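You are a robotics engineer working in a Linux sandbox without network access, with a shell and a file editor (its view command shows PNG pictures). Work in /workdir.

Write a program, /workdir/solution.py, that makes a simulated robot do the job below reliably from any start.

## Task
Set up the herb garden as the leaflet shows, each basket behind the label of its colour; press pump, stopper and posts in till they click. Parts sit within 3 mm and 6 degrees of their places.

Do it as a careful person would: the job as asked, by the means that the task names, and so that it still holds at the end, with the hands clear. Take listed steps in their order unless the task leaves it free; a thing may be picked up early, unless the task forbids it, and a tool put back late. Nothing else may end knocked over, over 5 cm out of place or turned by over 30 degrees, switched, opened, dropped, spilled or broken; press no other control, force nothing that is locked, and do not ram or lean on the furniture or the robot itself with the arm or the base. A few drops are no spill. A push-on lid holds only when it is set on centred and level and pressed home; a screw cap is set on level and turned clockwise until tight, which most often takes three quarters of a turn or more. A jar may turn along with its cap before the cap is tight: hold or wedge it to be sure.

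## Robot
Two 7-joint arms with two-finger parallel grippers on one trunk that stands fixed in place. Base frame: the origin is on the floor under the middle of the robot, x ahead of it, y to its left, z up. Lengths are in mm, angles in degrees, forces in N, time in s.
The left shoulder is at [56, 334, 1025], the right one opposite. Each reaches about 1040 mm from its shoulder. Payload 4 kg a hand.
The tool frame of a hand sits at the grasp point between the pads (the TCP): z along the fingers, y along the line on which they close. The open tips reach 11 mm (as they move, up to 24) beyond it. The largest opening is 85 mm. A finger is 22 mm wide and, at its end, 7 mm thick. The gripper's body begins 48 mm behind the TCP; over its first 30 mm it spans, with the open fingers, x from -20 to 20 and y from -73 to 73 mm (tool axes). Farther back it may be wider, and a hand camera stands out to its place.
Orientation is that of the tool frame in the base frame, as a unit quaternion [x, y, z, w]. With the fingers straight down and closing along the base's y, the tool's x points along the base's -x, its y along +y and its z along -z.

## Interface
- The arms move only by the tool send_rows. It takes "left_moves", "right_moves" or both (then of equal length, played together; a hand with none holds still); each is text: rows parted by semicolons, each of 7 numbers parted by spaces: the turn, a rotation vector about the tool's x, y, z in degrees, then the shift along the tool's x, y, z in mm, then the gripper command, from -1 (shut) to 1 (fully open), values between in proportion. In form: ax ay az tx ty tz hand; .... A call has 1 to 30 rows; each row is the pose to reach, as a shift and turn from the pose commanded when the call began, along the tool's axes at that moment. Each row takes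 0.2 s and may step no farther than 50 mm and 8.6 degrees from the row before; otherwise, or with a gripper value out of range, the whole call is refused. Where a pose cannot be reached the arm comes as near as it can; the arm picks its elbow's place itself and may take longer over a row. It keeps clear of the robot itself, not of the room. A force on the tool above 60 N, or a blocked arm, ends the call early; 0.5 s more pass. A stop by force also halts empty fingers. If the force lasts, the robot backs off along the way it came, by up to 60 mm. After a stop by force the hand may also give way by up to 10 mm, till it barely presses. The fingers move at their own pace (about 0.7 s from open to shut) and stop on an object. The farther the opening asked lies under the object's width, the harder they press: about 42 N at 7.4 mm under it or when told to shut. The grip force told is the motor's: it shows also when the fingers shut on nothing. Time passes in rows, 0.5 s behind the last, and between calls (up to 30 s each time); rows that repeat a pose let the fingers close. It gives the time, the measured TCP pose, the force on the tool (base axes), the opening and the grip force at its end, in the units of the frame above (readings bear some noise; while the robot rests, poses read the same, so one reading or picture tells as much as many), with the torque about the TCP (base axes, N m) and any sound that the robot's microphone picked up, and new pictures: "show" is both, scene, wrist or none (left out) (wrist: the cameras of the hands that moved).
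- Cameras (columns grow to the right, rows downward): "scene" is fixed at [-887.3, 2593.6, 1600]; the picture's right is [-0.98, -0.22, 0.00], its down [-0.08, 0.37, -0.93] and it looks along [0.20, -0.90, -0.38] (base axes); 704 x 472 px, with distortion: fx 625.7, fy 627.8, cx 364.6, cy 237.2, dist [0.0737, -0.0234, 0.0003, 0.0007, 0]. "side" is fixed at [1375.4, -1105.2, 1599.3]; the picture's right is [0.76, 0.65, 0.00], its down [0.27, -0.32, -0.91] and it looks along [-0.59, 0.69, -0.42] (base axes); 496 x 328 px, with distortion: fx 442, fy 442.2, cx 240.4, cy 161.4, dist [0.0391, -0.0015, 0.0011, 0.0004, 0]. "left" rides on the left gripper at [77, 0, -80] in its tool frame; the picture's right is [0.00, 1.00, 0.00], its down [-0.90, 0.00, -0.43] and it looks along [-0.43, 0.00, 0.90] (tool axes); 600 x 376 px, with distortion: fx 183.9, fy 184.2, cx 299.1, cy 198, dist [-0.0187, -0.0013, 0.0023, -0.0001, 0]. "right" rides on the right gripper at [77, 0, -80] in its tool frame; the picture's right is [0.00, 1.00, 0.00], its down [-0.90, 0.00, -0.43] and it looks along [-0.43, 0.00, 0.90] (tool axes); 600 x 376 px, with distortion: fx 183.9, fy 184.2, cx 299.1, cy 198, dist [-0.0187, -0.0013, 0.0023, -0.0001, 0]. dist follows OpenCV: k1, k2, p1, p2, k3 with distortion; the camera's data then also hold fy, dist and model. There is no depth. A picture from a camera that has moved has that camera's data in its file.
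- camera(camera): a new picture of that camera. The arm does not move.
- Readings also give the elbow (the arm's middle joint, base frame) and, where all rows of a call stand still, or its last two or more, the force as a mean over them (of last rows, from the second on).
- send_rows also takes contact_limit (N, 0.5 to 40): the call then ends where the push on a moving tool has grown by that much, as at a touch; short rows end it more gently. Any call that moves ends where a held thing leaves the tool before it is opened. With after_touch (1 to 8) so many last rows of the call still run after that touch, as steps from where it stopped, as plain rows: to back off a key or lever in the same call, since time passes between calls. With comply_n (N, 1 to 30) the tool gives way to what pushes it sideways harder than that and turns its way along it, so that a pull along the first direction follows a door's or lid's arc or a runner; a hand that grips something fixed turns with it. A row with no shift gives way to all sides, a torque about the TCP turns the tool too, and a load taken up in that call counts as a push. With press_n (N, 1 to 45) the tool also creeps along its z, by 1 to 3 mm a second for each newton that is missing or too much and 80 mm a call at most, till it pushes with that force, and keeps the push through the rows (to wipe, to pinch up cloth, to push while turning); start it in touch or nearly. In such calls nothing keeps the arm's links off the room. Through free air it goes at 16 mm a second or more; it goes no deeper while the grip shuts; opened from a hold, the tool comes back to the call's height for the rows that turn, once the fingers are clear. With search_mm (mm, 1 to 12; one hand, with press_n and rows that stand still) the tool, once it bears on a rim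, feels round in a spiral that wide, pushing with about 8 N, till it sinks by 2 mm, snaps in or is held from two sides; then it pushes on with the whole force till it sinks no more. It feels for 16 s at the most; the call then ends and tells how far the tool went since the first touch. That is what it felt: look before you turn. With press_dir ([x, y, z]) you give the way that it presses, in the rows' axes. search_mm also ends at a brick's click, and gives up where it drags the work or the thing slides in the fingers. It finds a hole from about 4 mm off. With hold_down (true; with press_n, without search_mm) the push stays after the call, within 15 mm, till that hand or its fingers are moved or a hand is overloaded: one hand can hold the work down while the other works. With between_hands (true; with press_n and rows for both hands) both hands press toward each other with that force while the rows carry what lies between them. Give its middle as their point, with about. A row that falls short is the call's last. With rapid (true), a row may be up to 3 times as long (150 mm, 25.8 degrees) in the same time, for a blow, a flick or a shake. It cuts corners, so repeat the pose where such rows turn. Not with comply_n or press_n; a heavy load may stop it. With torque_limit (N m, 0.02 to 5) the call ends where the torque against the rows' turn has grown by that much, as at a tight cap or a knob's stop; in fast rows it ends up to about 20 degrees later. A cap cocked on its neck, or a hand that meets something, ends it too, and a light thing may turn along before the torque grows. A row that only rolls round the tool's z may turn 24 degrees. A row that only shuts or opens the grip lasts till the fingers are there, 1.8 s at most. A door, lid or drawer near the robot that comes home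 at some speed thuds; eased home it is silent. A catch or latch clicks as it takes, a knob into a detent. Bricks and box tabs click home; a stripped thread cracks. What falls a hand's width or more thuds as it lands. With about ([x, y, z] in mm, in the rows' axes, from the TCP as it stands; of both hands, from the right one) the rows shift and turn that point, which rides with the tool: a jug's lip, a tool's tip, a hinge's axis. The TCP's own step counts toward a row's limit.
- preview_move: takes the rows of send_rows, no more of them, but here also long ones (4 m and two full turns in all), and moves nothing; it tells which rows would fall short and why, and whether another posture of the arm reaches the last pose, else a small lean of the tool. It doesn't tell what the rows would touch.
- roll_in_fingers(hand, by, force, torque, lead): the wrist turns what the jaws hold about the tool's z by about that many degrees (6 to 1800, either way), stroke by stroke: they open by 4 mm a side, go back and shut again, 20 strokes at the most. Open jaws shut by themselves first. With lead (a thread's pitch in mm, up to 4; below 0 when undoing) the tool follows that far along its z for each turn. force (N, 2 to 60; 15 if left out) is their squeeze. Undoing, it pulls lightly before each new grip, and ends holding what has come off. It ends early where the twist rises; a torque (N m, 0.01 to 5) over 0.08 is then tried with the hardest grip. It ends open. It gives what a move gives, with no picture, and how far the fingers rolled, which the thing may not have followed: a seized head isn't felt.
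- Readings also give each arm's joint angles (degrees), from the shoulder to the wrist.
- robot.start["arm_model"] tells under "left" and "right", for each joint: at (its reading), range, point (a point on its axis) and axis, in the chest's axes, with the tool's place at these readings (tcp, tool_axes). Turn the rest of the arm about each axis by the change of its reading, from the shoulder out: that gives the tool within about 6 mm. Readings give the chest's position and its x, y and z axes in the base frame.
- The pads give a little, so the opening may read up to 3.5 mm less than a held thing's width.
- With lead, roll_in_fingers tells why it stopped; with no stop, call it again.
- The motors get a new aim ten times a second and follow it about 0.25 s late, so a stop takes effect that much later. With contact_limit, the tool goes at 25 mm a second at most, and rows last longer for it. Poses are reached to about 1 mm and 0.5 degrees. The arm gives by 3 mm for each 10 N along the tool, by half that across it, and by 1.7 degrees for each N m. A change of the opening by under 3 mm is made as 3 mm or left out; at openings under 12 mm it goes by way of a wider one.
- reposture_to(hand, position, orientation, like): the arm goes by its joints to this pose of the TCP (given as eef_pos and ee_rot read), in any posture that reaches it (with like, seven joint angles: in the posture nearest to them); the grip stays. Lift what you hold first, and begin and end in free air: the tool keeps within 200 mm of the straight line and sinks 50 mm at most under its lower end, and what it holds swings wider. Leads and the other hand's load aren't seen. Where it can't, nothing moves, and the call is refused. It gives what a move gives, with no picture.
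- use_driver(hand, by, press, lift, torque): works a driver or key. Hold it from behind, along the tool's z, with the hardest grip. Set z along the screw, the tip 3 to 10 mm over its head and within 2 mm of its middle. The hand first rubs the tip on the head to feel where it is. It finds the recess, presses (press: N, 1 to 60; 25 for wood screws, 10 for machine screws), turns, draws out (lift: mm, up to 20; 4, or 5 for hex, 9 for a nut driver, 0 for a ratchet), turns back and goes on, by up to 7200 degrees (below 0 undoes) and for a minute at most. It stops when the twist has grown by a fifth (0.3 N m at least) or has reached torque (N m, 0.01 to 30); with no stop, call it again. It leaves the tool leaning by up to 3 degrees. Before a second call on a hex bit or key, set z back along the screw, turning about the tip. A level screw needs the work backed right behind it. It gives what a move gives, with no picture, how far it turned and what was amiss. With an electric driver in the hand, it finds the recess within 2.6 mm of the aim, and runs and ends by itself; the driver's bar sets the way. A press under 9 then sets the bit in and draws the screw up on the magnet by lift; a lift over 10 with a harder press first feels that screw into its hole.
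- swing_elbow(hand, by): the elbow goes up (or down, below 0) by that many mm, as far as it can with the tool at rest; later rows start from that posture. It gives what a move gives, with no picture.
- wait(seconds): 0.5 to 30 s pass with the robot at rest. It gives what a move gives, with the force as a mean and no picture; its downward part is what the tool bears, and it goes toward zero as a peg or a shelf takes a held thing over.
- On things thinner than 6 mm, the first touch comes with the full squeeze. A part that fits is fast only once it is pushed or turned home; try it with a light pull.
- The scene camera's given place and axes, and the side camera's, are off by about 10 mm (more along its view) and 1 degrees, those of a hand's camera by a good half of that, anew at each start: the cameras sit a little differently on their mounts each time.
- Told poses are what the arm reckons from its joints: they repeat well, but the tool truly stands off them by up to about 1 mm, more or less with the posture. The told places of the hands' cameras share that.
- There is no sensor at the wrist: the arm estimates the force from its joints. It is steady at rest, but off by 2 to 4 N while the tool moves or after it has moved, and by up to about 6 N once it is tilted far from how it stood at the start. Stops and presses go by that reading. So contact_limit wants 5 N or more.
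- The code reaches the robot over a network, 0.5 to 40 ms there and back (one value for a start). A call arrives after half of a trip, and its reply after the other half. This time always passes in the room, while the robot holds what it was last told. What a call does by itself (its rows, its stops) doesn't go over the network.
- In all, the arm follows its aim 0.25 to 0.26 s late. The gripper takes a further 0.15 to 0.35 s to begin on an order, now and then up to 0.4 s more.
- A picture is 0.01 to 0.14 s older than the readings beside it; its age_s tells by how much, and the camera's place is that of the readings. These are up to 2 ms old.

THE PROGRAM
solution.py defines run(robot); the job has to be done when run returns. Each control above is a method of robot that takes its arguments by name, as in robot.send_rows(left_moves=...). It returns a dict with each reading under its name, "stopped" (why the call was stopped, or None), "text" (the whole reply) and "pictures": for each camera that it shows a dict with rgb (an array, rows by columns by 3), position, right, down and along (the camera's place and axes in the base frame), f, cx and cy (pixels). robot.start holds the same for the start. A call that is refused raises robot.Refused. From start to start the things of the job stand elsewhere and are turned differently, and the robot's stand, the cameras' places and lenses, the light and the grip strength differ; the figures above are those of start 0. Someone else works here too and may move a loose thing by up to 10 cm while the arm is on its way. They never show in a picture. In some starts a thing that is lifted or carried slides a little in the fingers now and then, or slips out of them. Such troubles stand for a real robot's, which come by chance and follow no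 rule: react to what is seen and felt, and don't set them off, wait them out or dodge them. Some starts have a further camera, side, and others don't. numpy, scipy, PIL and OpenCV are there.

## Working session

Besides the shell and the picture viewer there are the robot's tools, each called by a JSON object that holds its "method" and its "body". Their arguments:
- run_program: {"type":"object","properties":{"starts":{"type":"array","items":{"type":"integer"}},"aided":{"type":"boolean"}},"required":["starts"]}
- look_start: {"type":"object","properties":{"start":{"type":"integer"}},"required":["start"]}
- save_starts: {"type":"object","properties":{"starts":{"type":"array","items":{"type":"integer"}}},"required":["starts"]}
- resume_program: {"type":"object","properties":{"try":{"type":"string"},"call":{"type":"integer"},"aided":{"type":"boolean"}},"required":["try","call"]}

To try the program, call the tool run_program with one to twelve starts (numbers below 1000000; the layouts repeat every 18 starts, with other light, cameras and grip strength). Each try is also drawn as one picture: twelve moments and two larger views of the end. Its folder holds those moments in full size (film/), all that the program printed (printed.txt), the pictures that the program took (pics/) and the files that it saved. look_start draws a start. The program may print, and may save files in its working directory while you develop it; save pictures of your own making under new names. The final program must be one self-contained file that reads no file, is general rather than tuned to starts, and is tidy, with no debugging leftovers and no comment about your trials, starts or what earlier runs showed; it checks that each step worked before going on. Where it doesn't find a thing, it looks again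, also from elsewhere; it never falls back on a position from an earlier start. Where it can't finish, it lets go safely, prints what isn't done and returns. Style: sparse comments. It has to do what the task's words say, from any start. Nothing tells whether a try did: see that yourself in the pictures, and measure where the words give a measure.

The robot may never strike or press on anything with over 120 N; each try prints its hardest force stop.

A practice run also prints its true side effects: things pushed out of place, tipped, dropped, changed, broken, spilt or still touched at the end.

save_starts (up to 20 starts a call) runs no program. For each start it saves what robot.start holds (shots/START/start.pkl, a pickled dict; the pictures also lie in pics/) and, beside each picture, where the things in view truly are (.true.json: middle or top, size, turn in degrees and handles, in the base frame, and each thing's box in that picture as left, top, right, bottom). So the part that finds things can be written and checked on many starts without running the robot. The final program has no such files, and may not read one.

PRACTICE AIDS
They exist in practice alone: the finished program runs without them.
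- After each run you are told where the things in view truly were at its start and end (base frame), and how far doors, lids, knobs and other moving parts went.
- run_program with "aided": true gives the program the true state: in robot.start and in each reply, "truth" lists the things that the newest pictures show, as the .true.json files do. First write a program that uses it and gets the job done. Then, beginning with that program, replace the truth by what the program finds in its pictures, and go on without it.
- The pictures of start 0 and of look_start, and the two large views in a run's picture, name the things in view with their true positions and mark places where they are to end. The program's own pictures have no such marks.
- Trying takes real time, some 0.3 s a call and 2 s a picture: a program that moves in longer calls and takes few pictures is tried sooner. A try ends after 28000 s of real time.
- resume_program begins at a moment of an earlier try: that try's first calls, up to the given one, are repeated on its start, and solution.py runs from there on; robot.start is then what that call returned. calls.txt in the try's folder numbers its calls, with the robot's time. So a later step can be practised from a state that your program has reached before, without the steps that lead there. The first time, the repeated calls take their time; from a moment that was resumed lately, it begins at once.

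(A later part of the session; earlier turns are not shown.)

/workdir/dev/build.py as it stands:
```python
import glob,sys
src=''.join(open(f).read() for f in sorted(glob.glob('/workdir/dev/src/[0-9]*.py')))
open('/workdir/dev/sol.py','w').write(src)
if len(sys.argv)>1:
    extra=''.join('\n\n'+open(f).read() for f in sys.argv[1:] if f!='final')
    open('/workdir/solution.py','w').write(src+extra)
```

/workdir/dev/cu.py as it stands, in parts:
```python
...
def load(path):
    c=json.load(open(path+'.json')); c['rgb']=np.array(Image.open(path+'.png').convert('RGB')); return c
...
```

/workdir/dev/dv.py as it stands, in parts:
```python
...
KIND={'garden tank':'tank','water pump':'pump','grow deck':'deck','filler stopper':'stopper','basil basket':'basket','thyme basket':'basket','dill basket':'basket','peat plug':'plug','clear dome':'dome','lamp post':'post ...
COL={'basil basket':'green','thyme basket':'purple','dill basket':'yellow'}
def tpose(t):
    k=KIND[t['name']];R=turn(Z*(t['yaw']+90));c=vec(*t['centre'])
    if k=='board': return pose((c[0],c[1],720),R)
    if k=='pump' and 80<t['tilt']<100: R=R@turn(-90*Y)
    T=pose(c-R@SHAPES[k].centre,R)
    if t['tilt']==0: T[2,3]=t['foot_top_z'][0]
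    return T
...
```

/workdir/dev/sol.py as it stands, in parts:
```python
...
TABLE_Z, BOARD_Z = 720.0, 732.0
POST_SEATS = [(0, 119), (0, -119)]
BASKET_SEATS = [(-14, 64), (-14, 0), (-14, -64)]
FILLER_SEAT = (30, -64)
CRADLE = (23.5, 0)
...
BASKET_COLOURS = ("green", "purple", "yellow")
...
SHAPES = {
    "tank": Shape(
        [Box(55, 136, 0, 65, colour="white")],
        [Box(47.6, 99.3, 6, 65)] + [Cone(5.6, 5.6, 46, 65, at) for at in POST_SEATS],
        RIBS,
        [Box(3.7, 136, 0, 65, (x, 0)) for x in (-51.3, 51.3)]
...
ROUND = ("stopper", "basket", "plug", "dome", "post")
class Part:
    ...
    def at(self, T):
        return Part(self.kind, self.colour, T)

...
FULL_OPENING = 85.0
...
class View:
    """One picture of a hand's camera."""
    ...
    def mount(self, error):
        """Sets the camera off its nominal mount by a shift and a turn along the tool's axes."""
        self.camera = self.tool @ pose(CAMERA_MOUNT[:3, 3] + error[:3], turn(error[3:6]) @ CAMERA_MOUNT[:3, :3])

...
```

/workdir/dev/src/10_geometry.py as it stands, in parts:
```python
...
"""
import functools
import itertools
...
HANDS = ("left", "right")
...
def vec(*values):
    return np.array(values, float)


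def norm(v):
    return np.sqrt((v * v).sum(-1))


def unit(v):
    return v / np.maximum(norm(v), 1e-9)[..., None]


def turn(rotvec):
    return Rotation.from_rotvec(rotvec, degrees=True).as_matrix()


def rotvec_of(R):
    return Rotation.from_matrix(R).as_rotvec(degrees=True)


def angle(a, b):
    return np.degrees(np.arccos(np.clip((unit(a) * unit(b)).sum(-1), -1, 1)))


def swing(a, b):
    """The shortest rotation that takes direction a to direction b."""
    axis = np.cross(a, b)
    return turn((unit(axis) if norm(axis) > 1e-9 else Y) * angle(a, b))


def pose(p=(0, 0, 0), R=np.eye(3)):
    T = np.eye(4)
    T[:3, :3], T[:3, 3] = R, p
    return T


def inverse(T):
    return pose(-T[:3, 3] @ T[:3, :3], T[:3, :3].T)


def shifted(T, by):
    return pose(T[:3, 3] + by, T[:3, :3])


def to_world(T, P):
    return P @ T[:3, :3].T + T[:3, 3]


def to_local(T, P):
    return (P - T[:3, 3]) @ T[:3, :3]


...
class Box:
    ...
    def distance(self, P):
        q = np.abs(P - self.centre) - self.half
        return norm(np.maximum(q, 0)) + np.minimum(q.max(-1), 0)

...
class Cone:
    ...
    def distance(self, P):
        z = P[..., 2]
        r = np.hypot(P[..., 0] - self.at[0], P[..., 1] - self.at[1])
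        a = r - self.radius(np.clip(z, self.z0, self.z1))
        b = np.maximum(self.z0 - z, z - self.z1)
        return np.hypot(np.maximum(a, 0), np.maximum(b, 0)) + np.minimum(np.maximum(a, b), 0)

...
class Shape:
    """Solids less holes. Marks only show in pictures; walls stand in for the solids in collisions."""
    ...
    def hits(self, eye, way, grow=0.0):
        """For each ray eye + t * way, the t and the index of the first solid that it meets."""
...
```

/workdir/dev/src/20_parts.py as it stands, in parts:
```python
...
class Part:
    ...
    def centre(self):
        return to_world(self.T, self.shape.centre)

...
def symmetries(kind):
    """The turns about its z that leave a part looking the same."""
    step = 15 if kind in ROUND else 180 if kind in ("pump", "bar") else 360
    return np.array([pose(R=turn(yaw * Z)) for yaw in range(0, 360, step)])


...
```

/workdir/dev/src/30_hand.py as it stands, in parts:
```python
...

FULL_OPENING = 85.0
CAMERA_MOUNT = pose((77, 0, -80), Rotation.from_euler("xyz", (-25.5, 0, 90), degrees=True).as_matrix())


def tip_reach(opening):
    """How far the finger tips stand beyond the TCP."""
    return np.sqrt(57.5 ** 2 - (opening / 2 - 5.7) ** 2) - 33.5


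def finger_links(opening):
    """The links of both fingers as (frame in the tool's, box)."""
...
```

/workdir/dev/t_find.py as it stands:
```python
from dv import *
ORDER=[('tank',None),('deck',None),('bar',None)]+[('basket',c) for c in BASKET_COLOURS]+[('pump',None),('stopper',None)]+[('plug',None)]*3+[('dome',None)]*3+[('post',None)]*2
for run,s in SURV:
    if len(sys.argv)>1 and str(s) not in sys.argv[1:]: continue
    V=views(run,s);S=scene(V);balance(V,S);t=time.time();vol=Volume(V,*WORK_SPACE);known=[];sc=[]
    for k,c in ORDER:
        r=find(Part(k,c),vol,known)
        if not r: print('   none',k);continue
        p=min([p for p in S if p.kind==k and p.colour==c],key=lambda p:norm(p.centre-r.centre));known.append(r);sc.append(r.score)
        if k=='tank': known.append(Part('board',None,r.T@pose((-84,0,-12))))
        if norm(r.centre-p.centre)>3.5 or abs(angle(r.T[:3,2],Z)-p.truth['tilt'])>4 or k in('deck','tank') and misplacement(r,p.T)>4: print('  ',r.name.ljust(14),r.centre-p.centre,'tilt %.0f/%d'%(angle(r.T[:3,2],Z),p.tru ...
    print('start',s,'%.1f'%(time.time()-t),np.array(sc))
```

```bash
cd /workdir/dev && cat >> src/30_hand.py <<'EOF'


@functools.cache
def hand_points(opening):
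    """Points of the hand in the tool's frame, each with the room that it needs; the pads' points first."""
    rows = []
    for i, (frame, box) in sorted(enumerate(finger_links(opening)), key=lambda link: link[0] % 6):
        (half_x, half_y, half_z), pad = box.half, i % 6 == 0
        along = np.linspace(0, 2 * half_z, int(half_z / (3 if pad else 5)) + 2)
        P = vec(*itertools.product((-half_x, 0, half_x), (-half_y, half_y), along))
        rows += [(*p, 0.7 if i % 6 < 2 else 2.5) for p in to_world(frame, P)]
    rows += [(0, 0, z, 43 if z > -190 else 54) for z in range(-124, -330, -17)]
    rows += [(32 * np.cos(a), 32 * np.sin(a), -93, 11) for a in np.radians(range(0, 360, 30))]
    rows += [(-45, y, z, 15) for y in (-7, 7) for z in (-91, -102, -112)]
    rows += [(x, y, z, 15) for x in (76, 91) for y in (-4, 4) for z in (-89, -103)] + [(55, 0, -112, 18)]
    rows += [(60, y, -162, 28) for y in (-27, 0, 27)]
    return vec(*rows)


def orientation(yaw, tilt):
    """Fingers down, then tilted toward the heading yaw, with the camera on that side."""
    return turn(yaw * Z) @ turn(-tilt * Y) @ np.diag((1.0, -1, -1))
EOF
cat > src/60_plan.py <<'EOF'


# ---------------------------------------------------------------- choosing grasps and ways

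SHOULDERS = {"left": vec(56, 334, 1025), "right": vec(56, -334, 1025)}
UPPER_ARM, FOREARM, HAND_LENGTH, REACH = 421, 314, 310, 728
BACK_LINE = 845
LEAST_PLAY = 9
# Where a part may be held: the line of closing, a point between the pads, the width there and a cost.
HOLDS = {
    "pump": [(Y, (0, 0, 16), 40, 0), (X, (0, 0, 14), 25.4, 0)],
    "deck": [(side * Y, (30, 0, 23), 50, 0) for side in (1, -1)] + [(side * X, (30, 0, 23), 10, 0) for side in (1, -1)],
    "stopper": [(Y, (0, 0, 18), 14, 0), (Y, (0, 0, 7.5), 28, 8)],
    "basket": [(Y, (0, 0, 46), 36.8, 0), (Y, (0, 0, 37.5), 45, 8)],
    "plug": [(Y, (0, 0, 42), 23.5, 0), (Y, (0, 0, 30), 23, 3)],
    "dome": [(Y, (0, 0, 13), 44.6, 0)],
    "post": [(Y, (0, 0, 104), 15, 0), (Y, (0, 0, 75), 15, 2)],
    "bar": [(X, (0, y, 10), 44, abs(y) / 8) for y in (0, -25, 25)] + [(Z, (x, 0, 8), 16, 3) for x in (-12, 12)],
}
# How far the pads' tips reach past that point, and how far their middle lies beside it.
BITES = [(11, 0), (7.5, 0), (4.5, 0)] + [(a, side * b) for a, b in ((7, 4), (5, 5), (3.3, 6.5)) for side in (1, -1)]
# The plug is let go this far over its seat, where the fingers are still clear of the basket.
DROP = {"plug": 9}

Leg = collections.namedtuple("Leg", "cost hand width pick target last")


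@functools.cache
def grasps(kind):
    """The tool poses in a part's frame at which it can be held, with their widths and costs."""
    shape, found = SHAPES[kind], []
    pad = vec(*itertools.product(np.linspace(-12.2, 12.2, 13), [60], np.linspace(-37, 1.2, 19)))
    for (axis, point, nominal, cost), pitch, (past, beside) in itertools.product(HOLDS[kind], range(0, 360, 10), BITES):
        z = turn(axis * pitch) @ (X if axis[2] else Z)
        R = np.column_stack([np.cross(axis, z), axis, z])
        tips = point + R @ (beside, 0, past)
        width = 2 * (60 - Shape(shape.solids).hits(to_world(pose(tips, R), pad), -axis)[0].min())
        G = pose(tips - z * tip_reach(nominal), R)
        if abs(width - nominal) < 1.5:
            hand = np.vstack([hand_points(round(nominal) + play)[PAD_POINTS:] for play in (0, LEAST_PLAY)])
            if (shape.distance(to_world(G, hand[:, :3])) > hand[:, 3]).all():
                found.append((G, width, cost + 10 / past + 6 / (11 - abs(beside))))
    return tuple(np.array(column) for column in zip(*found))


def gaps(tools, points, obstacles, back=BACK_LINE):
    """For each tool pose, the room left to the table, to the things at its back and to each obstacle."""
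    P = (np.einsum("nij,mj->nmi", tools[:, :3, :3], points[:, :3]) + tools[:, None, :3, 3]).astype(np.float32)
    size = points[:, 3].astype(np.float32)
    low = P[..., 2] - size
    behind = back + 0.5 * np.maximum(P[..., 2] - BOARD_Z - 30, 0) - P[..., 0] - size
    rooms = [low.min(1) - TABLE_Z, behind.min(1)]
    for part in obstacles:
        corners = to_world(part.T, part.shape.hull)
        n, m = np.nonzero(low < corners[:, 2].max() + 25)
        Q, margin = P[n, m], size[m, None] + 25
        near = ((Q > corners.min(0) - margin) & (Q < corners.max(0) + margin)).all(1)
        rooms.append(np.full(len(tools), 25.0))
        np.minimum.at(rooms[-1], n[near], part.distance(Q[near]) - size[m[near]])
    return np.minimum(rooms, 25)


def wrist_of(hand, tools):
    return tools[..., :3, 3] - HAND_LENGTH * tools[..., :3, 2] - SHOULDERS[hand]


def twist_of(hand, tools):
    """The turn of the tool about its z, from where the camera is on the side away from the shoulder; and that heading."""
    wrist = wrist_of(hand, tools)
    heading = np.degrees(np.arctan2(wrist[..., 1], wrist[..., 0]))
    twist = np.degrees(np.arctan2(tools[..., 1, 0] + tools[..., 0, 1], tools[..., 0, 0] - tools[..., 1, 1]))
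    return (twist - heading + 180) % 360 - 180, heading


def strain(hand, tools, lift=60):
    """A cost for the arm's posture at each tool pose; infinite out of its reach."""
    wrist, z = wrist_of(hand, tools), tools[..., :3, 2]
    span = norm(wrist)
    reach = np.maximum(span, norm(wrist + lift * Z))
    along = (UPPER_ARM ** 2 - FOREARM ** 2 + span ** 2) / (2 * span)
    up = unit(Z - unit(wrist) * unit(wrist)[..., 2:])
    elbow = unit(wrist) * along[..., None] + up * np.sqrt(np.maximum(UPPER_ARM ** 2 - along ** 2, 0))[..., None]
    tilt, twist = angle(z, -Z), np.abs(twist_of(hand, tools)[0])
    cost = (np.maximum(reach - 670, 0) / 35) ** 2 + (tilt / 50) ** 2 + (twist / 80) ** 2
    able = (reach < REACH) & (span > 300) & (wrist[..., 0] > 180) & (tilt < 68) & (twist < 166)
    return np.where(able & (angle(wrist - elbow, z) < 108), cost, np.inf)


def stances(kind, T, G, widths, obstacles, hands=HANDS):
    """For each hand and grasp of a part at T, the least cost over the part's symmetries, and that tool pose."""
    tools = T @ symmetries(kind)[None] @ G[:, None]
    costs = np.array([strain(hand, tools, 35 if kind == "bar" else 60) for hand in hands])
    costs += 3 * np.maximum(-tools[..., 2, 0], 0)
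    back = max(BACK_LINE, to_world(T, SHAPES[kind].hull)[:, 0].max() + 25)
    obstacles = [part for part in obstacles if norm(part.centre - T[:3, 3]) < part.shape.radius + 330]
    for width in np.unique(np.round(widths)):
        hand = np.vstack([hand_points(width)[:PAD_POINTS], hand_points(width + LEAST_PLAY)])
        for points in (hand[::9], hand):
            g, s = np.nonzero(np.isfinite(costs).any(0) & (np.round(widths) == width)[:, None])
            rooms = gaps(tools[g, s], points, obstacles, back)
            crowding = (5 / (np.maximum(rooms, 0) + 1.5) - 5 / 26.5).sum(0) * (points is hand)
            costs[:, g, s] += np.where(rooms.min(0) < 0, np.inf, crowding)
    return costs.min(2), tools[np.arange(len(G)), costs.argmin(2)]


def resting_places(part, obstacles):
    """Free poses on the board in which the part can be set down to be taken anew."""
    board = next(other for other in obstacles if other.kind == "board")
    spots = to_world(board.T, vec(*itertools.product(range(-90, 31, 15), range(-330, 331, 15), [12])))
    room = np.min([other.distance(spots + 20 * Z) for other in obstacles if other is not board], axis=0)
    room = np.minimum(room, np.min([s.distance(to_local(board.T, spots)) for s in board.shape.solids[1:]], axis=0))
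    worth = np.minimum(room, 110) - 0.08 * np.abs(spots[:, 1]) - 0.3 * np.abs(spots[:, 0] - 630)
    tilts = {"pump": [(0, 0), (0, 90)], "dome": [(0, 0), (0, 90)], "basket": [(0, 0), (0, 73)],
             "plug": [(0, 0), (0, 85.6)], "post": [(0, 90)], "bar": [(0, 0), (0, 90), (0, -90)]}.get(part.kind, [(0, 0)])
    places = []
    for _ in range(2):
        spot = spots[worth.argmax()]
        worth[norm(spots - spot) < 150] = -np.inf
        for tilt in tilts:
            turns = [0] if part.kind in ROUND and not any(tilt) else range(0, 360, 30)
            for yaw in turns[:6] if part.kind in ("pump", "bar") and not any(tilt) else turns:
                R = turn(yaw * Z) @ turn((*tilt, 0))
                T = pose(spot - R @ part.shape.centre, R)
                T[2, 3] = spot[2] - (part.shape.hull @ R[2]).min()
                skin = np.column_stack([part.shape.skin, 0 * part.shape.skin[:, 0]])
                if gaps(shifted(T, 7 * Z)[None], skin, obstacles).min() > 6:
                    places.append(T)
    return places


def route(part, goal, obstacles, shun=()):
    """The first leg of the cheapest way to bring a part to its goal (None: out of the way), by resting places if need be."""
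    G, widths, quality = grasps(part.kind)
    poses = [part.T] if goal is None else [part.T, shifted(goal, DROP.get(part.kind, 0) * Z)]
    costs, tools = map(list, zip(*[stances(part.kind, T, G, widths, obstacles) for T in poses]))
    for hand, T in shun:
        alike = (norm(tools[0][..., :3, 3] - T[:3, 3]) < 25) & (np.abs(tools[0][..., :3, :3] - T[:3, :3]).max((-1, -2)) < 0.3)
        costs[0][HANDS.index(hand)] += 12 * alike[HANDS.index(hand)]
    if not np.isfinite(costs[0]).any():
        return None
    if goal is None or (costs[0] + costs[1] + quality).min() > 26:
        for T in resting_places(part, obstacles):
            poses.append(T)
            costs.append(stances(part.kind, T, G, widths, obstacles)[0])
    costs = np.array(costs)
    legs = (costs[:, None] + costs[None] + quality).reshape(len(poses), len(poses), -1) + 6
    remaining = np.full(len(poses), np.inf)
    remaining[slice(1, None) if goal is None else 1] = 0
    for _ in range(3):
        remaining[1:] = np.minimum(remaining, (legs.min(2) + remaining).min(1))[1:]
    total = legs[0] + remaining[:, None]
    if not np.isfinite(total.min()):
        return None
    place, hand, grasp = np.unravel_index(total.argmin(), costs.shape)
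    return Leg(total.min(), HANDS[hand], widths[grasp], tools[0][hand, grasp], poses[place], goal is not None and place == 1)


def between(hand, stops, step=35, turn_step=6.5):
    """Tool poses along the stops, such that the wrist never winds through its rear."""
    marks = vec(*[np.r_[T[:3, 3], rotvec_of(swing(-Z, T[:3, 2])), sum(twist_of(hand, T))] for T in stops])
    poses = []
    for a, b in zip(marks, marks[1:]):
        count = int(max(norm(b[:3] - a[:3]) / step, (norm(b[3:6] - a[3:6]) + abs(b[6] - a[6])) / turn_step)) + 1
        poses += [pose(c[:3], turn(c[3:6]) @ orientation(c[6], 0)) for c in np.linspace(a, b, count + 1)[1:]]
    return poses


def way(hand, start, end, points, obstacles):
    """Stops from start to end: straight up, across at the least safe height, straight down."""
    def raised(T, height):
        wrist = wrist_of(hand, T)
        most = np.sqrt(max((REACH + 2) ** 2 - norm(wrist[:2]) ** 2, 0)) - wrist[2]
        return shifted(T, max(min(height - T[2, 3], most), 0) * Z)

    options = []
    for height in [0, *np.arange(min(start[2, 3], end[2, 3]) + 20, 1100, 20)]:
        first, last = raised(start, height), raised(end, height)
        line = between(hand, [first, last], 10, 3)
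        for back in (0, 70, 140)[:3 if len(line) > 8 else 1]:
            middle = [raised(shifted(line[len(line) * k // 4], -back * X), height) for k in (1, 3)] if height else []
            stops = [start, first, *middle, last, end]
            length = sum(norm(b[:3, 3] - a[:3, 3]) for a, b in zip(stops, stops[1:]))
            options.append((length + back, stops))
    best = None
    for length, stops in sorted(options, key=lambda option: option[0]):
        if best and length > best[0]:
            break
        tools = np.array(between(hand, stops[1:-1], 12, 4))
        room = gaps(tools, points, obstacles, max(BACK_LINE, start[0, 3], end[0, 3]) + 45).min()
        cost = length + 60 * max(18 - room, 0) + 60 * max(norm(wrist_of(hand, tools)).max() - REACH - 4, 0)
        if best is None or cost < best[0]:
            best = cost, room, stops
    return best[2] if best[1] > 2 else None
EOF
python - <<'EOF'
s=open('src/10_geometry.py').read().replace('import functools','import collections\nimport functools');open('src/10_geometry.py','w').write(s)
s=open('src/30_hand.py').read().replace('FULL_OPENING = 85.0\n','FULL_OPENING = 85.0\nPAD_POINTS = 96\n');open('src/30_hand.py','w').write(s)
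EOF
cat > t_plan.py <<'EOF'
from dv import *
import json
def layout(s):
    tr={}
    for k in range(s,78,18):
      for f in glob.glob(f'/workdir/shots/{k}/pics/*.true.json'):
        for t in json.load(open(f))['things']:
            if t['name'] in KIND and not any(n==t['name'] and norm(vec(*c)-t['centre'])<8 for n,c in tr): tr[t['name'],tuple(t['centre'])]=t
    S=[]
    for t in tr.values():
        p=Part(KIND[t['name']],COL.get(t['name']),tpose(t));p.truth=t;c=p.centre
        if t['tilt'] and p.kind in('plug','dome','bar'):
            R=turn(t['tilt']*X) if p.kind!='bar' else p.T[:3,:3]@turn(-t['tilt']*Y)
            if p.kind=='plug' and t['tilt']>80: R=turn(t['tilt']*Y*(1 if s==7 else 0)+t['tilt']*X*(s!=7))
            p.T=pose(c-R@p.shape.centre,R)
        S.append(p)
    if not any(p.kind=='board' for p in S):
        y=max(p.centre[1] for p in S if p.kind=='post')+398;S.append(Part('board',None,pose((670,y,720))))
    B=[p for p in S if p.kind=='board'][0]
    return [p for p in S if p.kind!='tank']+[Part('tank',None,B.T@pose((84,0,12)))]
def desc(h,T): return '%s tilt%d tw%d d%d'%(h[0],angle(T[:3,2],-Z)*np.sign(T[2,0]+.01),twist_of(h,T)[0],norm(wrist_of(h,T)))
if __name__=='__main__':
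  print(len(hand_points(40)),(hand_points(40)[:,1][:PAD_POINTS+2].round()).tolist()[-6:],{k:len(grasps(k)[0]) for k in HOLDS})
  for s in map(int,sys.argv[1:]):
    S=layout(s);tk=S[-1].T;dk=tk@pose((0,0,58));t0=time.time();out=[]
    steps=[('pump',None,tk@pose((*CRADLE,6))),('deck',None,dk),('stopper',None,dk@pose((*FILLER_SEAT,5)))]
    for k,z in(('basket',-25),('plug',-21),('dome',14)): steps+=[(k,c if k=='basket' else None,dk@pose((*at,z))) for c,at in zip(BASKET_COLOURS,BASKET_SEATS)]
    steps+=[('post',None,tk@pose((*at,47))) for at in POST_SEATS]+[('bar',None,tk@pose((0,0,168)))]
    for k,c,goal in steps:
        txt=''
        for n in range(5):
            C=[(route(p,goal,[o for o in S if o is not p]),p) for p in S if p.kind==k and p.colour==c and not p.placed]
            C=[x for x in C if x[0]]
            if not C: txt+=' NONE';break
            L,p=min(C,key=lambda x:x[0].cost);G=inverse(p.T)@L.pick;ob=[o for o in S if o is not p]
            cs,tl=stances(k,L.target,G[None],vec(L.width),ob,[L.hand])
            pts=np.vstack([hand_points(round(L.width)),np.c_[to_local(G,p.shape.skin),0*p.shape.skin[:,0]]])
            w=way(L.hand,L.pick,tl[0,0],pts,ob)
            txt+=' [%.0f %s > %s %s]'%(L.cost,desc(L.hand,L.pick),desc(L.hand,tl[0,0])[2:],'NOWAY' if w is None else 'z%d'%max(T[2,3] for T in w))
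            p.T=L.target
            if L.last: p.T=goal;p.placed=True;break
        if len(sys.argv)<4 or 'NO' in txt or txt.count('[')>(3 if k=='pump' else 1) or L.cost>27: print('  ',k,txt)
    print('start',s,len(S),'%.0fs'%(time.time()-t0))
EOF
python t_plan.py 0
```

```text
499 [-20.0, -20.0, -20.0, -20.0, 27.0, 27.0] {'pump': 648, 'deck': 298, 'stopper': 374, 'basket': 343, 'plug': 648, 'dome': 324, 'post': 493, 'bar': 645}
   pump  [30 l tilt0 tw31 d588 > tilt0 tw-114 d649 z799] [19 l tilt-49 tw-91 d594 > tilt40 tw21 d548 z856]
   deck  [9 l tilt19 tw-7 d613 > tilt19 tw17 d658 z869]
   stopper  [11 l tilt19 tw6 d507 > tilt19 tw5 d673 z889]
   basket  [13 l tilt30 tw-10 d690 > tilt30 tw-4 d543 z897]
   basket  [13 r tilt30 tw-50 d612 > tilt30 tw-5 d675 z897]
   basket  [12 r tilt29 tw10 d607 > tilt29 tw0 d640 z897]
   plug  [13 l tilt19 tw6 d642 > tilt19 tw-4 d600 z895]
   plug  [14 l tilt30 tw-6 d661 > tilt30 tw1 d559 z894]
   plug  [14 r tilt30 tw0 d673 > tilt30 tw0 d640 z902]
   dome  [11 l tilt9 tw29 d502 > tilt9 tw-36 d660 z878]
   dome  [13 l tilt30 tw-8 d670 > tilt30 tw-17 d564 z881]
   dome  [14 r tilt30 tw90 d559 > tilt30 tw18 d642 z867]
   post  [9 l tilt39 tw-1 d662 > tilt39 tw9 d507 z965]
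   post  [8 r tilt30 tw-7 d554 > tilt30 tw4 d634 z947]
   bar  [17 l tilt39 tw-96 d465 > tilt39 tw-90 d711 z977]
start 0 17 19s
```

```bash
cd /workdir/dev && sed -i 's/0.7 if i % 6 < 2 else 2.5/0.7 if i % 6 < 2 else 3.5/; s/rows += \[(x, y, z, 15) for x in (76, 91)/rows += [(x, y, z, 20) for x in (76, 91)/' src/30_hand.py && python build.py && (python t_plan.py 0 1 2 3 4 5 6 7 8 > /tmp/f1.txt 2>&1 &  sleep 2; python t_plan.py 9 10 11 12 13 14 15 16 17 > /tmp/f2.txt 2>&1; wait); cat /tmp/f1.txt /tmp/f2.txt | cut -c1-200
```

```text
499 [-20.0, -20.0, -20.0, -20.0, 27.0, 27.0] {'pump': 648, 'deck': 298, 'stopper': 374, 'basket': 343, 'plug': 648, 'dome': 324, 'post': 451, 'bar': 600}
start 0 17 21s
start 1 17 21s
start 2 17 16s
   bar  NONE
start 3 17 17s
start 4 17 21s
start 5 17 19s
   deck  [20 l tilt0 tw31 d683 > tilt0 tw-109 d654 z851] [10 l tilt30 tw-24 d504 > tilt30 tw31 d671 z868]
start 6 17 19s
   deck  NONE
   plug  [31 r tilt26 tw-13 d675 > tilt24 tw23 d597 z870] [20 l tilt-25 tw66 d627 > tilt59 tw15 d476 z899]
start 7 17 65s
   deck  [19 l tilt9 tw3 d640 > tilt9 tw-53 d650 z866] [10 r tilt30 tw82 d528 > tilt30 tw-29 d656 z868]
start 8 17 22s
499 [-20.0, -20.0, -20.0, -20.0, 27.0, 27.0] {'pump': 648, 'deck': 298, 'stopper': 374, 'basket': 343, 'plug': 648, 'dome': 324, 'post': 451, 'bar': 600}
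   deck  [19 l tilt9 tw8 d679 > tilt9 tw37 d591 z871] [10 l tilt30 tw-69 d561 > tilt30 tw27 d647 z868]
start 9 17 18s
start 10 17 20s
start 11 17 17s
start 12 17 17s
start 13 17 18s
start 14 17 17s
start 15 17 22s
start 16 17 21s
   dome  [29 r tilt59 tw-4 d328 > tilt-30 tw-75 d629 z787] [15 r tilt-30 tw74 d631 > tilt59 tw32 d500 z864]
   bar  [28 l tilt22 tw-71 d355 > tilt0 tw7 d575 z833] [15 l tilt49 tw12 d337 > tilt49 tw-85 d706 z996]
start 17 17 66s
```

```bash
cd /workdir/dev && python - <<'EOF'
s=open('src/60_plan.py').read()
s=s.replace('''    "bar": [(X, (0, y, 10), 44, abs(y) / 8) for y in (0, -25, 25)] + [(Z''','''    "bar": [(X, (0, y, z), 44, abs(y) / 8 + z - 10) for y, z in ((0, 10), (0, 13), (-25, 10), (25, 10))]
    + [(Z''')
s=s.replace('''    places = []
    for _ in range(2):
        spot = spots[worth.argmax()]
        worth[norm(spots - spot) < 150] = -np.inf
        for tilt in tilts:''','''    best = worth.argmax()
    second = np.argmax(worth - 999 * (norm(spots - spots[best]) < 150))
    here = np.clip(to_local(board.T, part.centre), (-100, -380, 12), (70, 380, 12))
    places = []
    for spot in (spots[best], spots[second], to_world(board.T, here))[:3 if part.shape.radius > 100 else 2]:
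        for tilt in tilts:''')
open('src/60_plan.py','w').write(s)
s=open('t_find.py').read()
s+="    pickle.dump([(p.kind,p.colour,p.T) for p in known],open(f'/workdir/tmp/det{s}.pkl','wb'))\n"
open('t_find.py','w').write(s)
s=open('t_plan.py').read()
s=s.replace("def layout(s):\n","def layout(s):\n    if os.path.exists(f'/workdir/tmp/det{s}.pkl'):\n        S=[Part(*a) for a in pickle.load(open(f'/workdir/tmp/det{s}.pkl','rb'))];return S[1:]+S[:1]\n")
open('t_plan.py','w').write(s)
EOF
(python t_find.py 3 7 8 11 > /tmp/f1.txt &  sleep 2; python t_find.py 13 15 17 1 > /tmp/f2.txt; wait); (python t_plan.py 3 7 8 11 > /tmp/f1.txt 2>&1 &  sleep 2; python t_plan.py 13 15 17 1 > /tmp/f2.txt 2>&1; wait); cat /tmp/f1.txt /tmp/f2.txt | cut -c1-200
```

```text
499 [-20.0, -20.0, -20.0, -20.0, 27.0, 27.0] {'pump': 648, 'deck': 298, 'stopper': 374, 'basket': 343, 'plug': 648, 'dome': 324, 'post': 451, 'bar': 749}
start 3 17 22s
   deck  [22 l tilt0 tw-81 d663 > tilt0 tw84 d720 z810] [9 l tilt19 tw-6 d613 > tilt20 tw21 d676 z868]
   plug  [32 r tilt25 tw-16 d678 > tilt24 tw23 d598 z870] [20 l tilt-25 tw66 d628 > tilt60 tw15 d477 z898]
start 7 17 74s
   deck  [19 l tilt5 tw1 d669 > tilt9 tw-53 d651 z867] [10 r tilt30 tw82 d529 > tilt30 tw-29 d656 z868]
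start 8 17 25s
start 11 17 19s
499 [-20.0, -20.0, -20.0, -20.0, 27.0, 27.0] {'pump': 648, 'deck': 298, 'stopper': 374, 'basket': 343, 'plug': 648, 'dome': 324, 'post': 451, 'bar': 749}
start 13 17 20s
start 15 17 26s
   dome  [29 r tilt59 tw-5 d328 > tilt-30 tw-75 d630 z788] [15 r tilt-30 tw74 d632 > tilt60 tw32 d500 z865]
start 17 17 70s
start 1 17 23s
```

```bash
cd /workdir/dev
cat > src/70_arm.py <<'EOF'


# ---------------------------------------------------------------- moving an arm

class Setback(Exception):
    """A step has gone wrong."""


class Arm:
    def __init__(self, robot, name):
        self.robot, self.name, self.reply = robot, name, robot.start
        self.side = np.sign(SHOULDERS[name][1])
        self.aim, self.clicked = FULL_OPENING, False
        self.offset, self.mount, self.gain = np.zeros(3), np.zeros(6), np.ones(3)
        self.rest = pose((450, 550 * self.side, 1050), orientation(0, 15))

    def read(self, key):
        return np.asarray(self.reply[f"{self.name}_{key}"], float)

    @property
    def pose(self):
        return pose(self.read("eef_pos") + self.offset, Rotation.from_quat(self.read("ee_rot")).as_matrix())

    @property
    def opening(self):
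        return float(self.read("gripper_width"))

    def rows(self, poses):
        rows, rotvec = [], np.zeros(3)
        for step in inverse(self.pose) @ np.array(poses):
            short = rotvec_of(step[:3, :3])
            rotvec = min(short, short - 360 * unit(short), key=lambda r: norm(r - rotvec))
            rows.append(" ".join(f"{v:.3f}" for v in (*rotvec, *step[:3, 3], 2 * self.aim / FULL_OPENING - 1)))
        return {f"{self.name}_moves": "; ".join(rows)}

    def send(self, poses, **options):
        """Plays the poses as one call; returns why it was stopped, if it was."""
        self.reply = self.robot.send_rows(**self.rows(poses), **options)
        self.clicked |= "snap" in str(self.reply.get("heard"))
        return self.reply["stopped"]

    def follow(self, stops, step=35):
        poses, start = [], self.pose
        for stop in stops:
            if np.abs(stop - start).max() > 0.02:
                poses += between(self.name, [start, stop], step) + [stop]
            start = stop
        for i in range(0, len(poses), 24):
            stopped = self.send(poses[i:i + 24])
            if stopped:
                raise Setback(stopped)

    def grip(self, opening):
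        self.aim = min(opening, FULL_OPENING)
        self.send([self.pose])

    def face_away(self):
        """Rolls the tool, the way that unwinds the wrist, till its camera is on the far side."""
        model = self.robot.start["arm_model"][self.name]
        winding = self.read("joint angles")[6] * np.sign(np.dot(model["axis"][6], model["tool_axes"][2]))
        x, y, _ = self.pose[0, :3]
        roll = min(np.degrees(np.arctan2(y, x)) + vec(-360, 0, 360), key=lambda roll: abs(winding + roll))
        self.send([self.pose @ pose(R=turn(roll * share * Z)) for share in np.linspace(0, 1, 13)[1:]])

    def view(self):
        view = View(self.robot.camera(camera=self.name)["pictures"][self.name], self.name, self.opening)
        view.mount(self.mount)
        view.gain = self.gain
        return view
EOF
cat > x1.py <<'EOF'
def run(robot):
    np.set_printoptions(suppress=True, precision=0, linewidth=200)
    A={h:Arm(robot,h) for h in HANDS}
    def st(a,t): print(a.name[0],t,a.pose[:3,3],a.read('joint angles'),'el',a.read('elbow'),a.reply['stopped'])
    for a in A.values():
        a.face_away();st(a,'flip');a.follow([a.rest]);st(a,'rest')
        a.reply=robot.swing_elbow(hand=a.name,by=300);st(a,'swing')
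    print([l for l in a.reply['text'].split('\n') if not l.startswith(('left','right','chest'))])
    a=A['left']
    for P in ([pose((640,250,900),orientation(0,30)),pose((640,250,760),orientation(0,60))],[pose((640,250,900),orientation(0,30)),pose((950,250,900),orientation(0,0))],[pose((640,250,900),orientation(90,0)),pose((640,250,900),orientation(179,0)),pose((640,250,900),orientation(250,0))]):
        print(robot.preview_move(**a.rows(P)))
    for T in (pose((640,250,900),orientation(0,30)),pose((640,250,860),orientation(0,60)),pose((640,100,860),orientation(0,60)),pose((640,100,860),orientation(0,20)),pose((640,100,860),orientation(140,0)),pose((640,100,860),orientation(-170,-30)),pose((640,100,900),orientation(0,60)),a.rest):
        try: a.follow([T])
        except Setback as e: print('SETBACK',e)
        st(a,'go err %.1f %.1f'%(norm(a.pose[:3,3]-T[:3,3]),norm(rotvec_of(a.pose[:3,:3]@T[:3,:3].T))))
    try: a.follow([pose((650,400,1050),orientation(0,0)),pose((800,400,1050),orientation(0,0))])
    except Setback as e: print('SETBACK',e)
    st(a,'far');print([l for l in a.reply['text'].split('\n') if not l.startswith(('left','right','chest'))],[k for k in a.reply if not k.startswith(('left','right'))])
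    a.follow([a.rest]);st(a,'rest')
    a.reply=robot.reposture_to(hand='left',position=list(a.rest[:3,3]),orientation=list(Rotation.from_matrix(a.rest[:3,:3]).as_quat()),like=[-30,10,0,100,0,50,-90]);st(a,'repost')
    print([l for l in a.reply['text'].split('\n') if not l.startswith(('left','right','chest'))])
EOF
python build.py x1.py
```

```text
(no output)
```

{"method": "run_program", "body": {"starts": [0], "aided": true}}

```text
start 0: the program crashed; ended at 38 s after 18 calls; force stops 0; side effects: none; picture: runs/016_start0/film.png
truly, at the start (base frame, mm): grow deck middle [740.0, 415.0, 746.0], turned -90.0 degrees; basil basket middle [775.0, -112.0, 756.0], turned 5.0 degrees; peat plug middle [675.0, -82.0, 755.0], turned -13.0 degrees; clear dome middle [531.0, 56.0, 747.0], turned -124.0 degrees; thyme basket middle [765.0, -197.0, 756.0], turned -90.0 degrees; peat plug middle [850.0, -84.0, 743.0], turned -42.0 degrees; clear dome middle [640.0, -253.0, 747.0], turned -7.0 degrees; dill basket middle [765.0, -53.0, 756.0], turned -90.0 degrees; peat plug middle [685.0, -190.0, 755.0], turned -90.0 degrees; clear dome middle [639.0, -321.0, 735.0], turned 75.0 degrees; light bar middle [537.0, 251.0, 740.0], turned -81.0 degrees; water pump middle [639.0, 253.0, 745.0], turned 113.0 degrees; filler stopper middle [656.0, 460.0, 743.0], turned 152.0 degrees; lamp post middle [760.0, -263.0, 801.0], turned -90.0 degrees; lamp post middle [685.0, -263.0, 801.0], turned -90.0 degrees; garden board middle [670.0, 135.0, 735.0], turned -90.0 degrees
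truly, at the end (base frame, mm): grow deck middle [740.0, 415.0, 746.0], turned -90.0 degrees; basil basket middle [775.0, -112.0, 756.0], turned 5.0 degrees; peat plug middle [675.0, -82.0, 755.0], turned -13.0 degrees; clear dome middle [531.0, 56.0, 747.0], turned -124.0 degrees; thyme basket middle [765.0, -197.0, 756.0], turned -90.0 degrees; peat plug middle [850.0, -84.0, 743.0], turned -42.0 degrees; clear dome middle [640.0, -253.0, 747.0], turned -7.0 degrees; dill basket middle [765.0, -53.0, 756.0], turned -90.0 degrees; peat plug middle [685.0, -190.0, 755.0], turned -90.0 degrees; clear dome middle [639.0, -321.0, 735.0], turned 75.0 degrees; light bar middle [537.0, 251.0, 740.0], turned -81.0 degrees; water pump middle [639.0, 253.0, 745.0], turned 113.0 degrees; filler stopper middle [656.0, 460.0, 743.0], turned 152.0 degrees; lamp post middle [760.0, -263.0, 801.0], turned -90.0 degrees; lamp post middle [685.0, -263.0, 801.0], turned -90.0 degrees; garden board middle [670.0, 135.0, 735.0], turned -90.0 degrees
: 'dill basket', 'centre': [765.0, -53.0, 756.0], 'size': [45.0, 45.0, 49.0], 'yaw': -90.0, 'tilt': 0, 'foot_top_z': [732.0, 781.0]}, {'name': 'peat plug', 'centre': [685.0, -190.0, 755.0], 'size': [24.0, 24.0, 47.0], 'yaw': -90.0, 'tilt': 0, 'foot_top_z': [732.0, 779.0]}, {'name': 'clear dome', 'centre': [639.0, -321.0, 735.0], 'size': [45.0, 45.0, 30.0], 'yaw': 75.0, 'tilt': 0, 'foot_top_z': [720.0, 750.0]}, {'name': 'light bar', 'centre': [537.0, 251.0, 740.0], 'size': [270.0, 44.0, 16.0], 'yaw': -81.0, 'tilt': 0, 'foot_top_z': [732.0, 748.0]}, {'name': 'water pump', 'centre': [639.0, 253.0, 745.0], 'size': [40.0, 26.0, 36.0], 'yaw': 113.0, 'tilt': 90, 'foot_top_z': [732.0, 758.0]}, {'name': 'filler stopper', 'centre': [656.0, 460.0, 743.0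], 'size': [28.0, 28.0, 23.0], 'yaw': 152.0, 'tilt': 0, 'foot_top_z': [732.0, 755.0]}, {'name': 'lamp post', 'centre': [760.0, -263.0, 801.0], 'size': [15.0, 15.0, 138.0], 'yaw': -90.0, 'tilt': 0, 'foot_top_z': [732.0, 870.0]}, {'name': 'lamp post', 'centre': [685.0, -263.0, 801.0], 'size': [15.0, 15.0, 138.0], 'yaw': -90.0, 'tilt': 0, 'foot_top_z': [732.0, 870.0]}], 'pictures': {}}
l go err 1.7 0.3 [641. 250. 899.] [ 35.  33.  36. 106. -44.  21.  29.] el [ 255.  200. 1374.] None
l go err 0.5 0.1 [640. 250. 860.] [  5.  45. -12. 130. -19. -57.  11.] el [ 356.  308. 1324.] None
l go err 1.0 0.2 [640. 100. 859.] [ 27.  47. -14. 118. -46. -55.  21.] el [ 338.  196. 1311.] None
l go err 0.4 0.1 [640. 100. 860.] [   6.   47.  -35.   85. -129.  -46.  118.] el [ 362.  304. 1316.] None
l go err 0.8 0.1 [641. 100. 860.] [   9.   56.  -30.   59. -154.  -72.    4.] el [ 402.  282. 1265.] None
Traceback (most recent call last):
  File "solution.py", line 1088, in run
    try: a.follow([T])
         ~~~~~~~~^^^^^
  File "solution.py", line 1053, in follow
    stopped = self.send(poses[i:i + 24])
  File "solution.py", line 1042, in send
    self.reply = self.robot.send_rows(**self.rows(poses), **options)
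                 ~~~~~~~~~~~~~~~~~~~~^^^^^^^^^^^^^^^^^^^^^^^^^^^^^^^
Refused: row 1 steps farther than a row can; nothing moved
```

```bash
cd /workdir && sed -E "s/'truth': \[.*\], 'pictures'/'pictures'/; s/'(left|right|chest)[_ a-z]*': (\[[^]]*\]|[-0-9.]+),? ?//g" runs/016_start0/printed.txt | cut -c1-900 | head -12; tail -3 runs/016_start0/calls.txt | cut -c1-300; wc -l solution.py
```

```text
l flip [506. 356. 994.] [ 35.  30.  61.  91. -26.  75.  29.] el [ 238.  214. 1388.] None
l rest [ 450.  550. 1050.] [ 12.  16.  63.  97. -28.  68.  57.] el [ 182.  312. 1427.] None
l swing [ 450.  551. 1050.] [  7.  14.  54.  97. -24.  66.  54.] el [ 168.  325. 1431.] None
r flip [ 442. -610. 1068.] [-69.  34. -62.  73.  30.  90.  12.] el [ 134. -549. 1376.] None
r rest [ 450. -550. 1050.] [-85.  26. -72.  94.  22.  65.  10.] el [  66. -506. 1407.] None
r swing [ 450. -550. 1050.] [-69.  15. -43.  94.   4.  62.  27.] el [  92. -433. 1432.] None
['time_s: 12.8']
{'stopped': None, 'text': 'every row is in reach', 'every row is in reach': '', 'pictures': {}}
{'stopped': None, 'text': 'left hand would fall short: row 2 (row 2: joint 4 at its end (1 is at the shoulder); short by 119.0 mm and 12.0 degrees; no clear posture reaches the last pose from here)', 'left hand would fall short': 'row 2 (row 2: joint 4 at its end (1 is at the shoulder); short by 119.0 mm and 12.0 degrees; no clear posture reaches the last pose from here)', 'pictures': {}}
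{'stopped': None, 'text': 'left hand would fall short: row 3 (row 3: joint 7 at its end (1 is at the shoulder); short by 0.0 mm and 42.0 degrees; another posture of the arm reaches the last pose)', 'left hand would fall short': 'row 3 (row 3: joint 7 at its end (1 is at the shoulder); short by 0.0 mm and 42.0 degrees; another posture of the arm reaches the last pose)', 'pictures': {}}
l go err 1.7 0.3 [641. 250. 899.] [ 35.  33.  36. 106. -44.  21.  29.] el [ 255.  200. 1374.] None
l go err 0.5 0.1 [640. 250. 860.] [  5.  45. -12. 130. -19. -57.  11.] el [ 356.  308. 1324.] None
15 29.3 s send_rows
16 34.6 s send_rows
17 38.2 s send_rows
1096 solution.py
```

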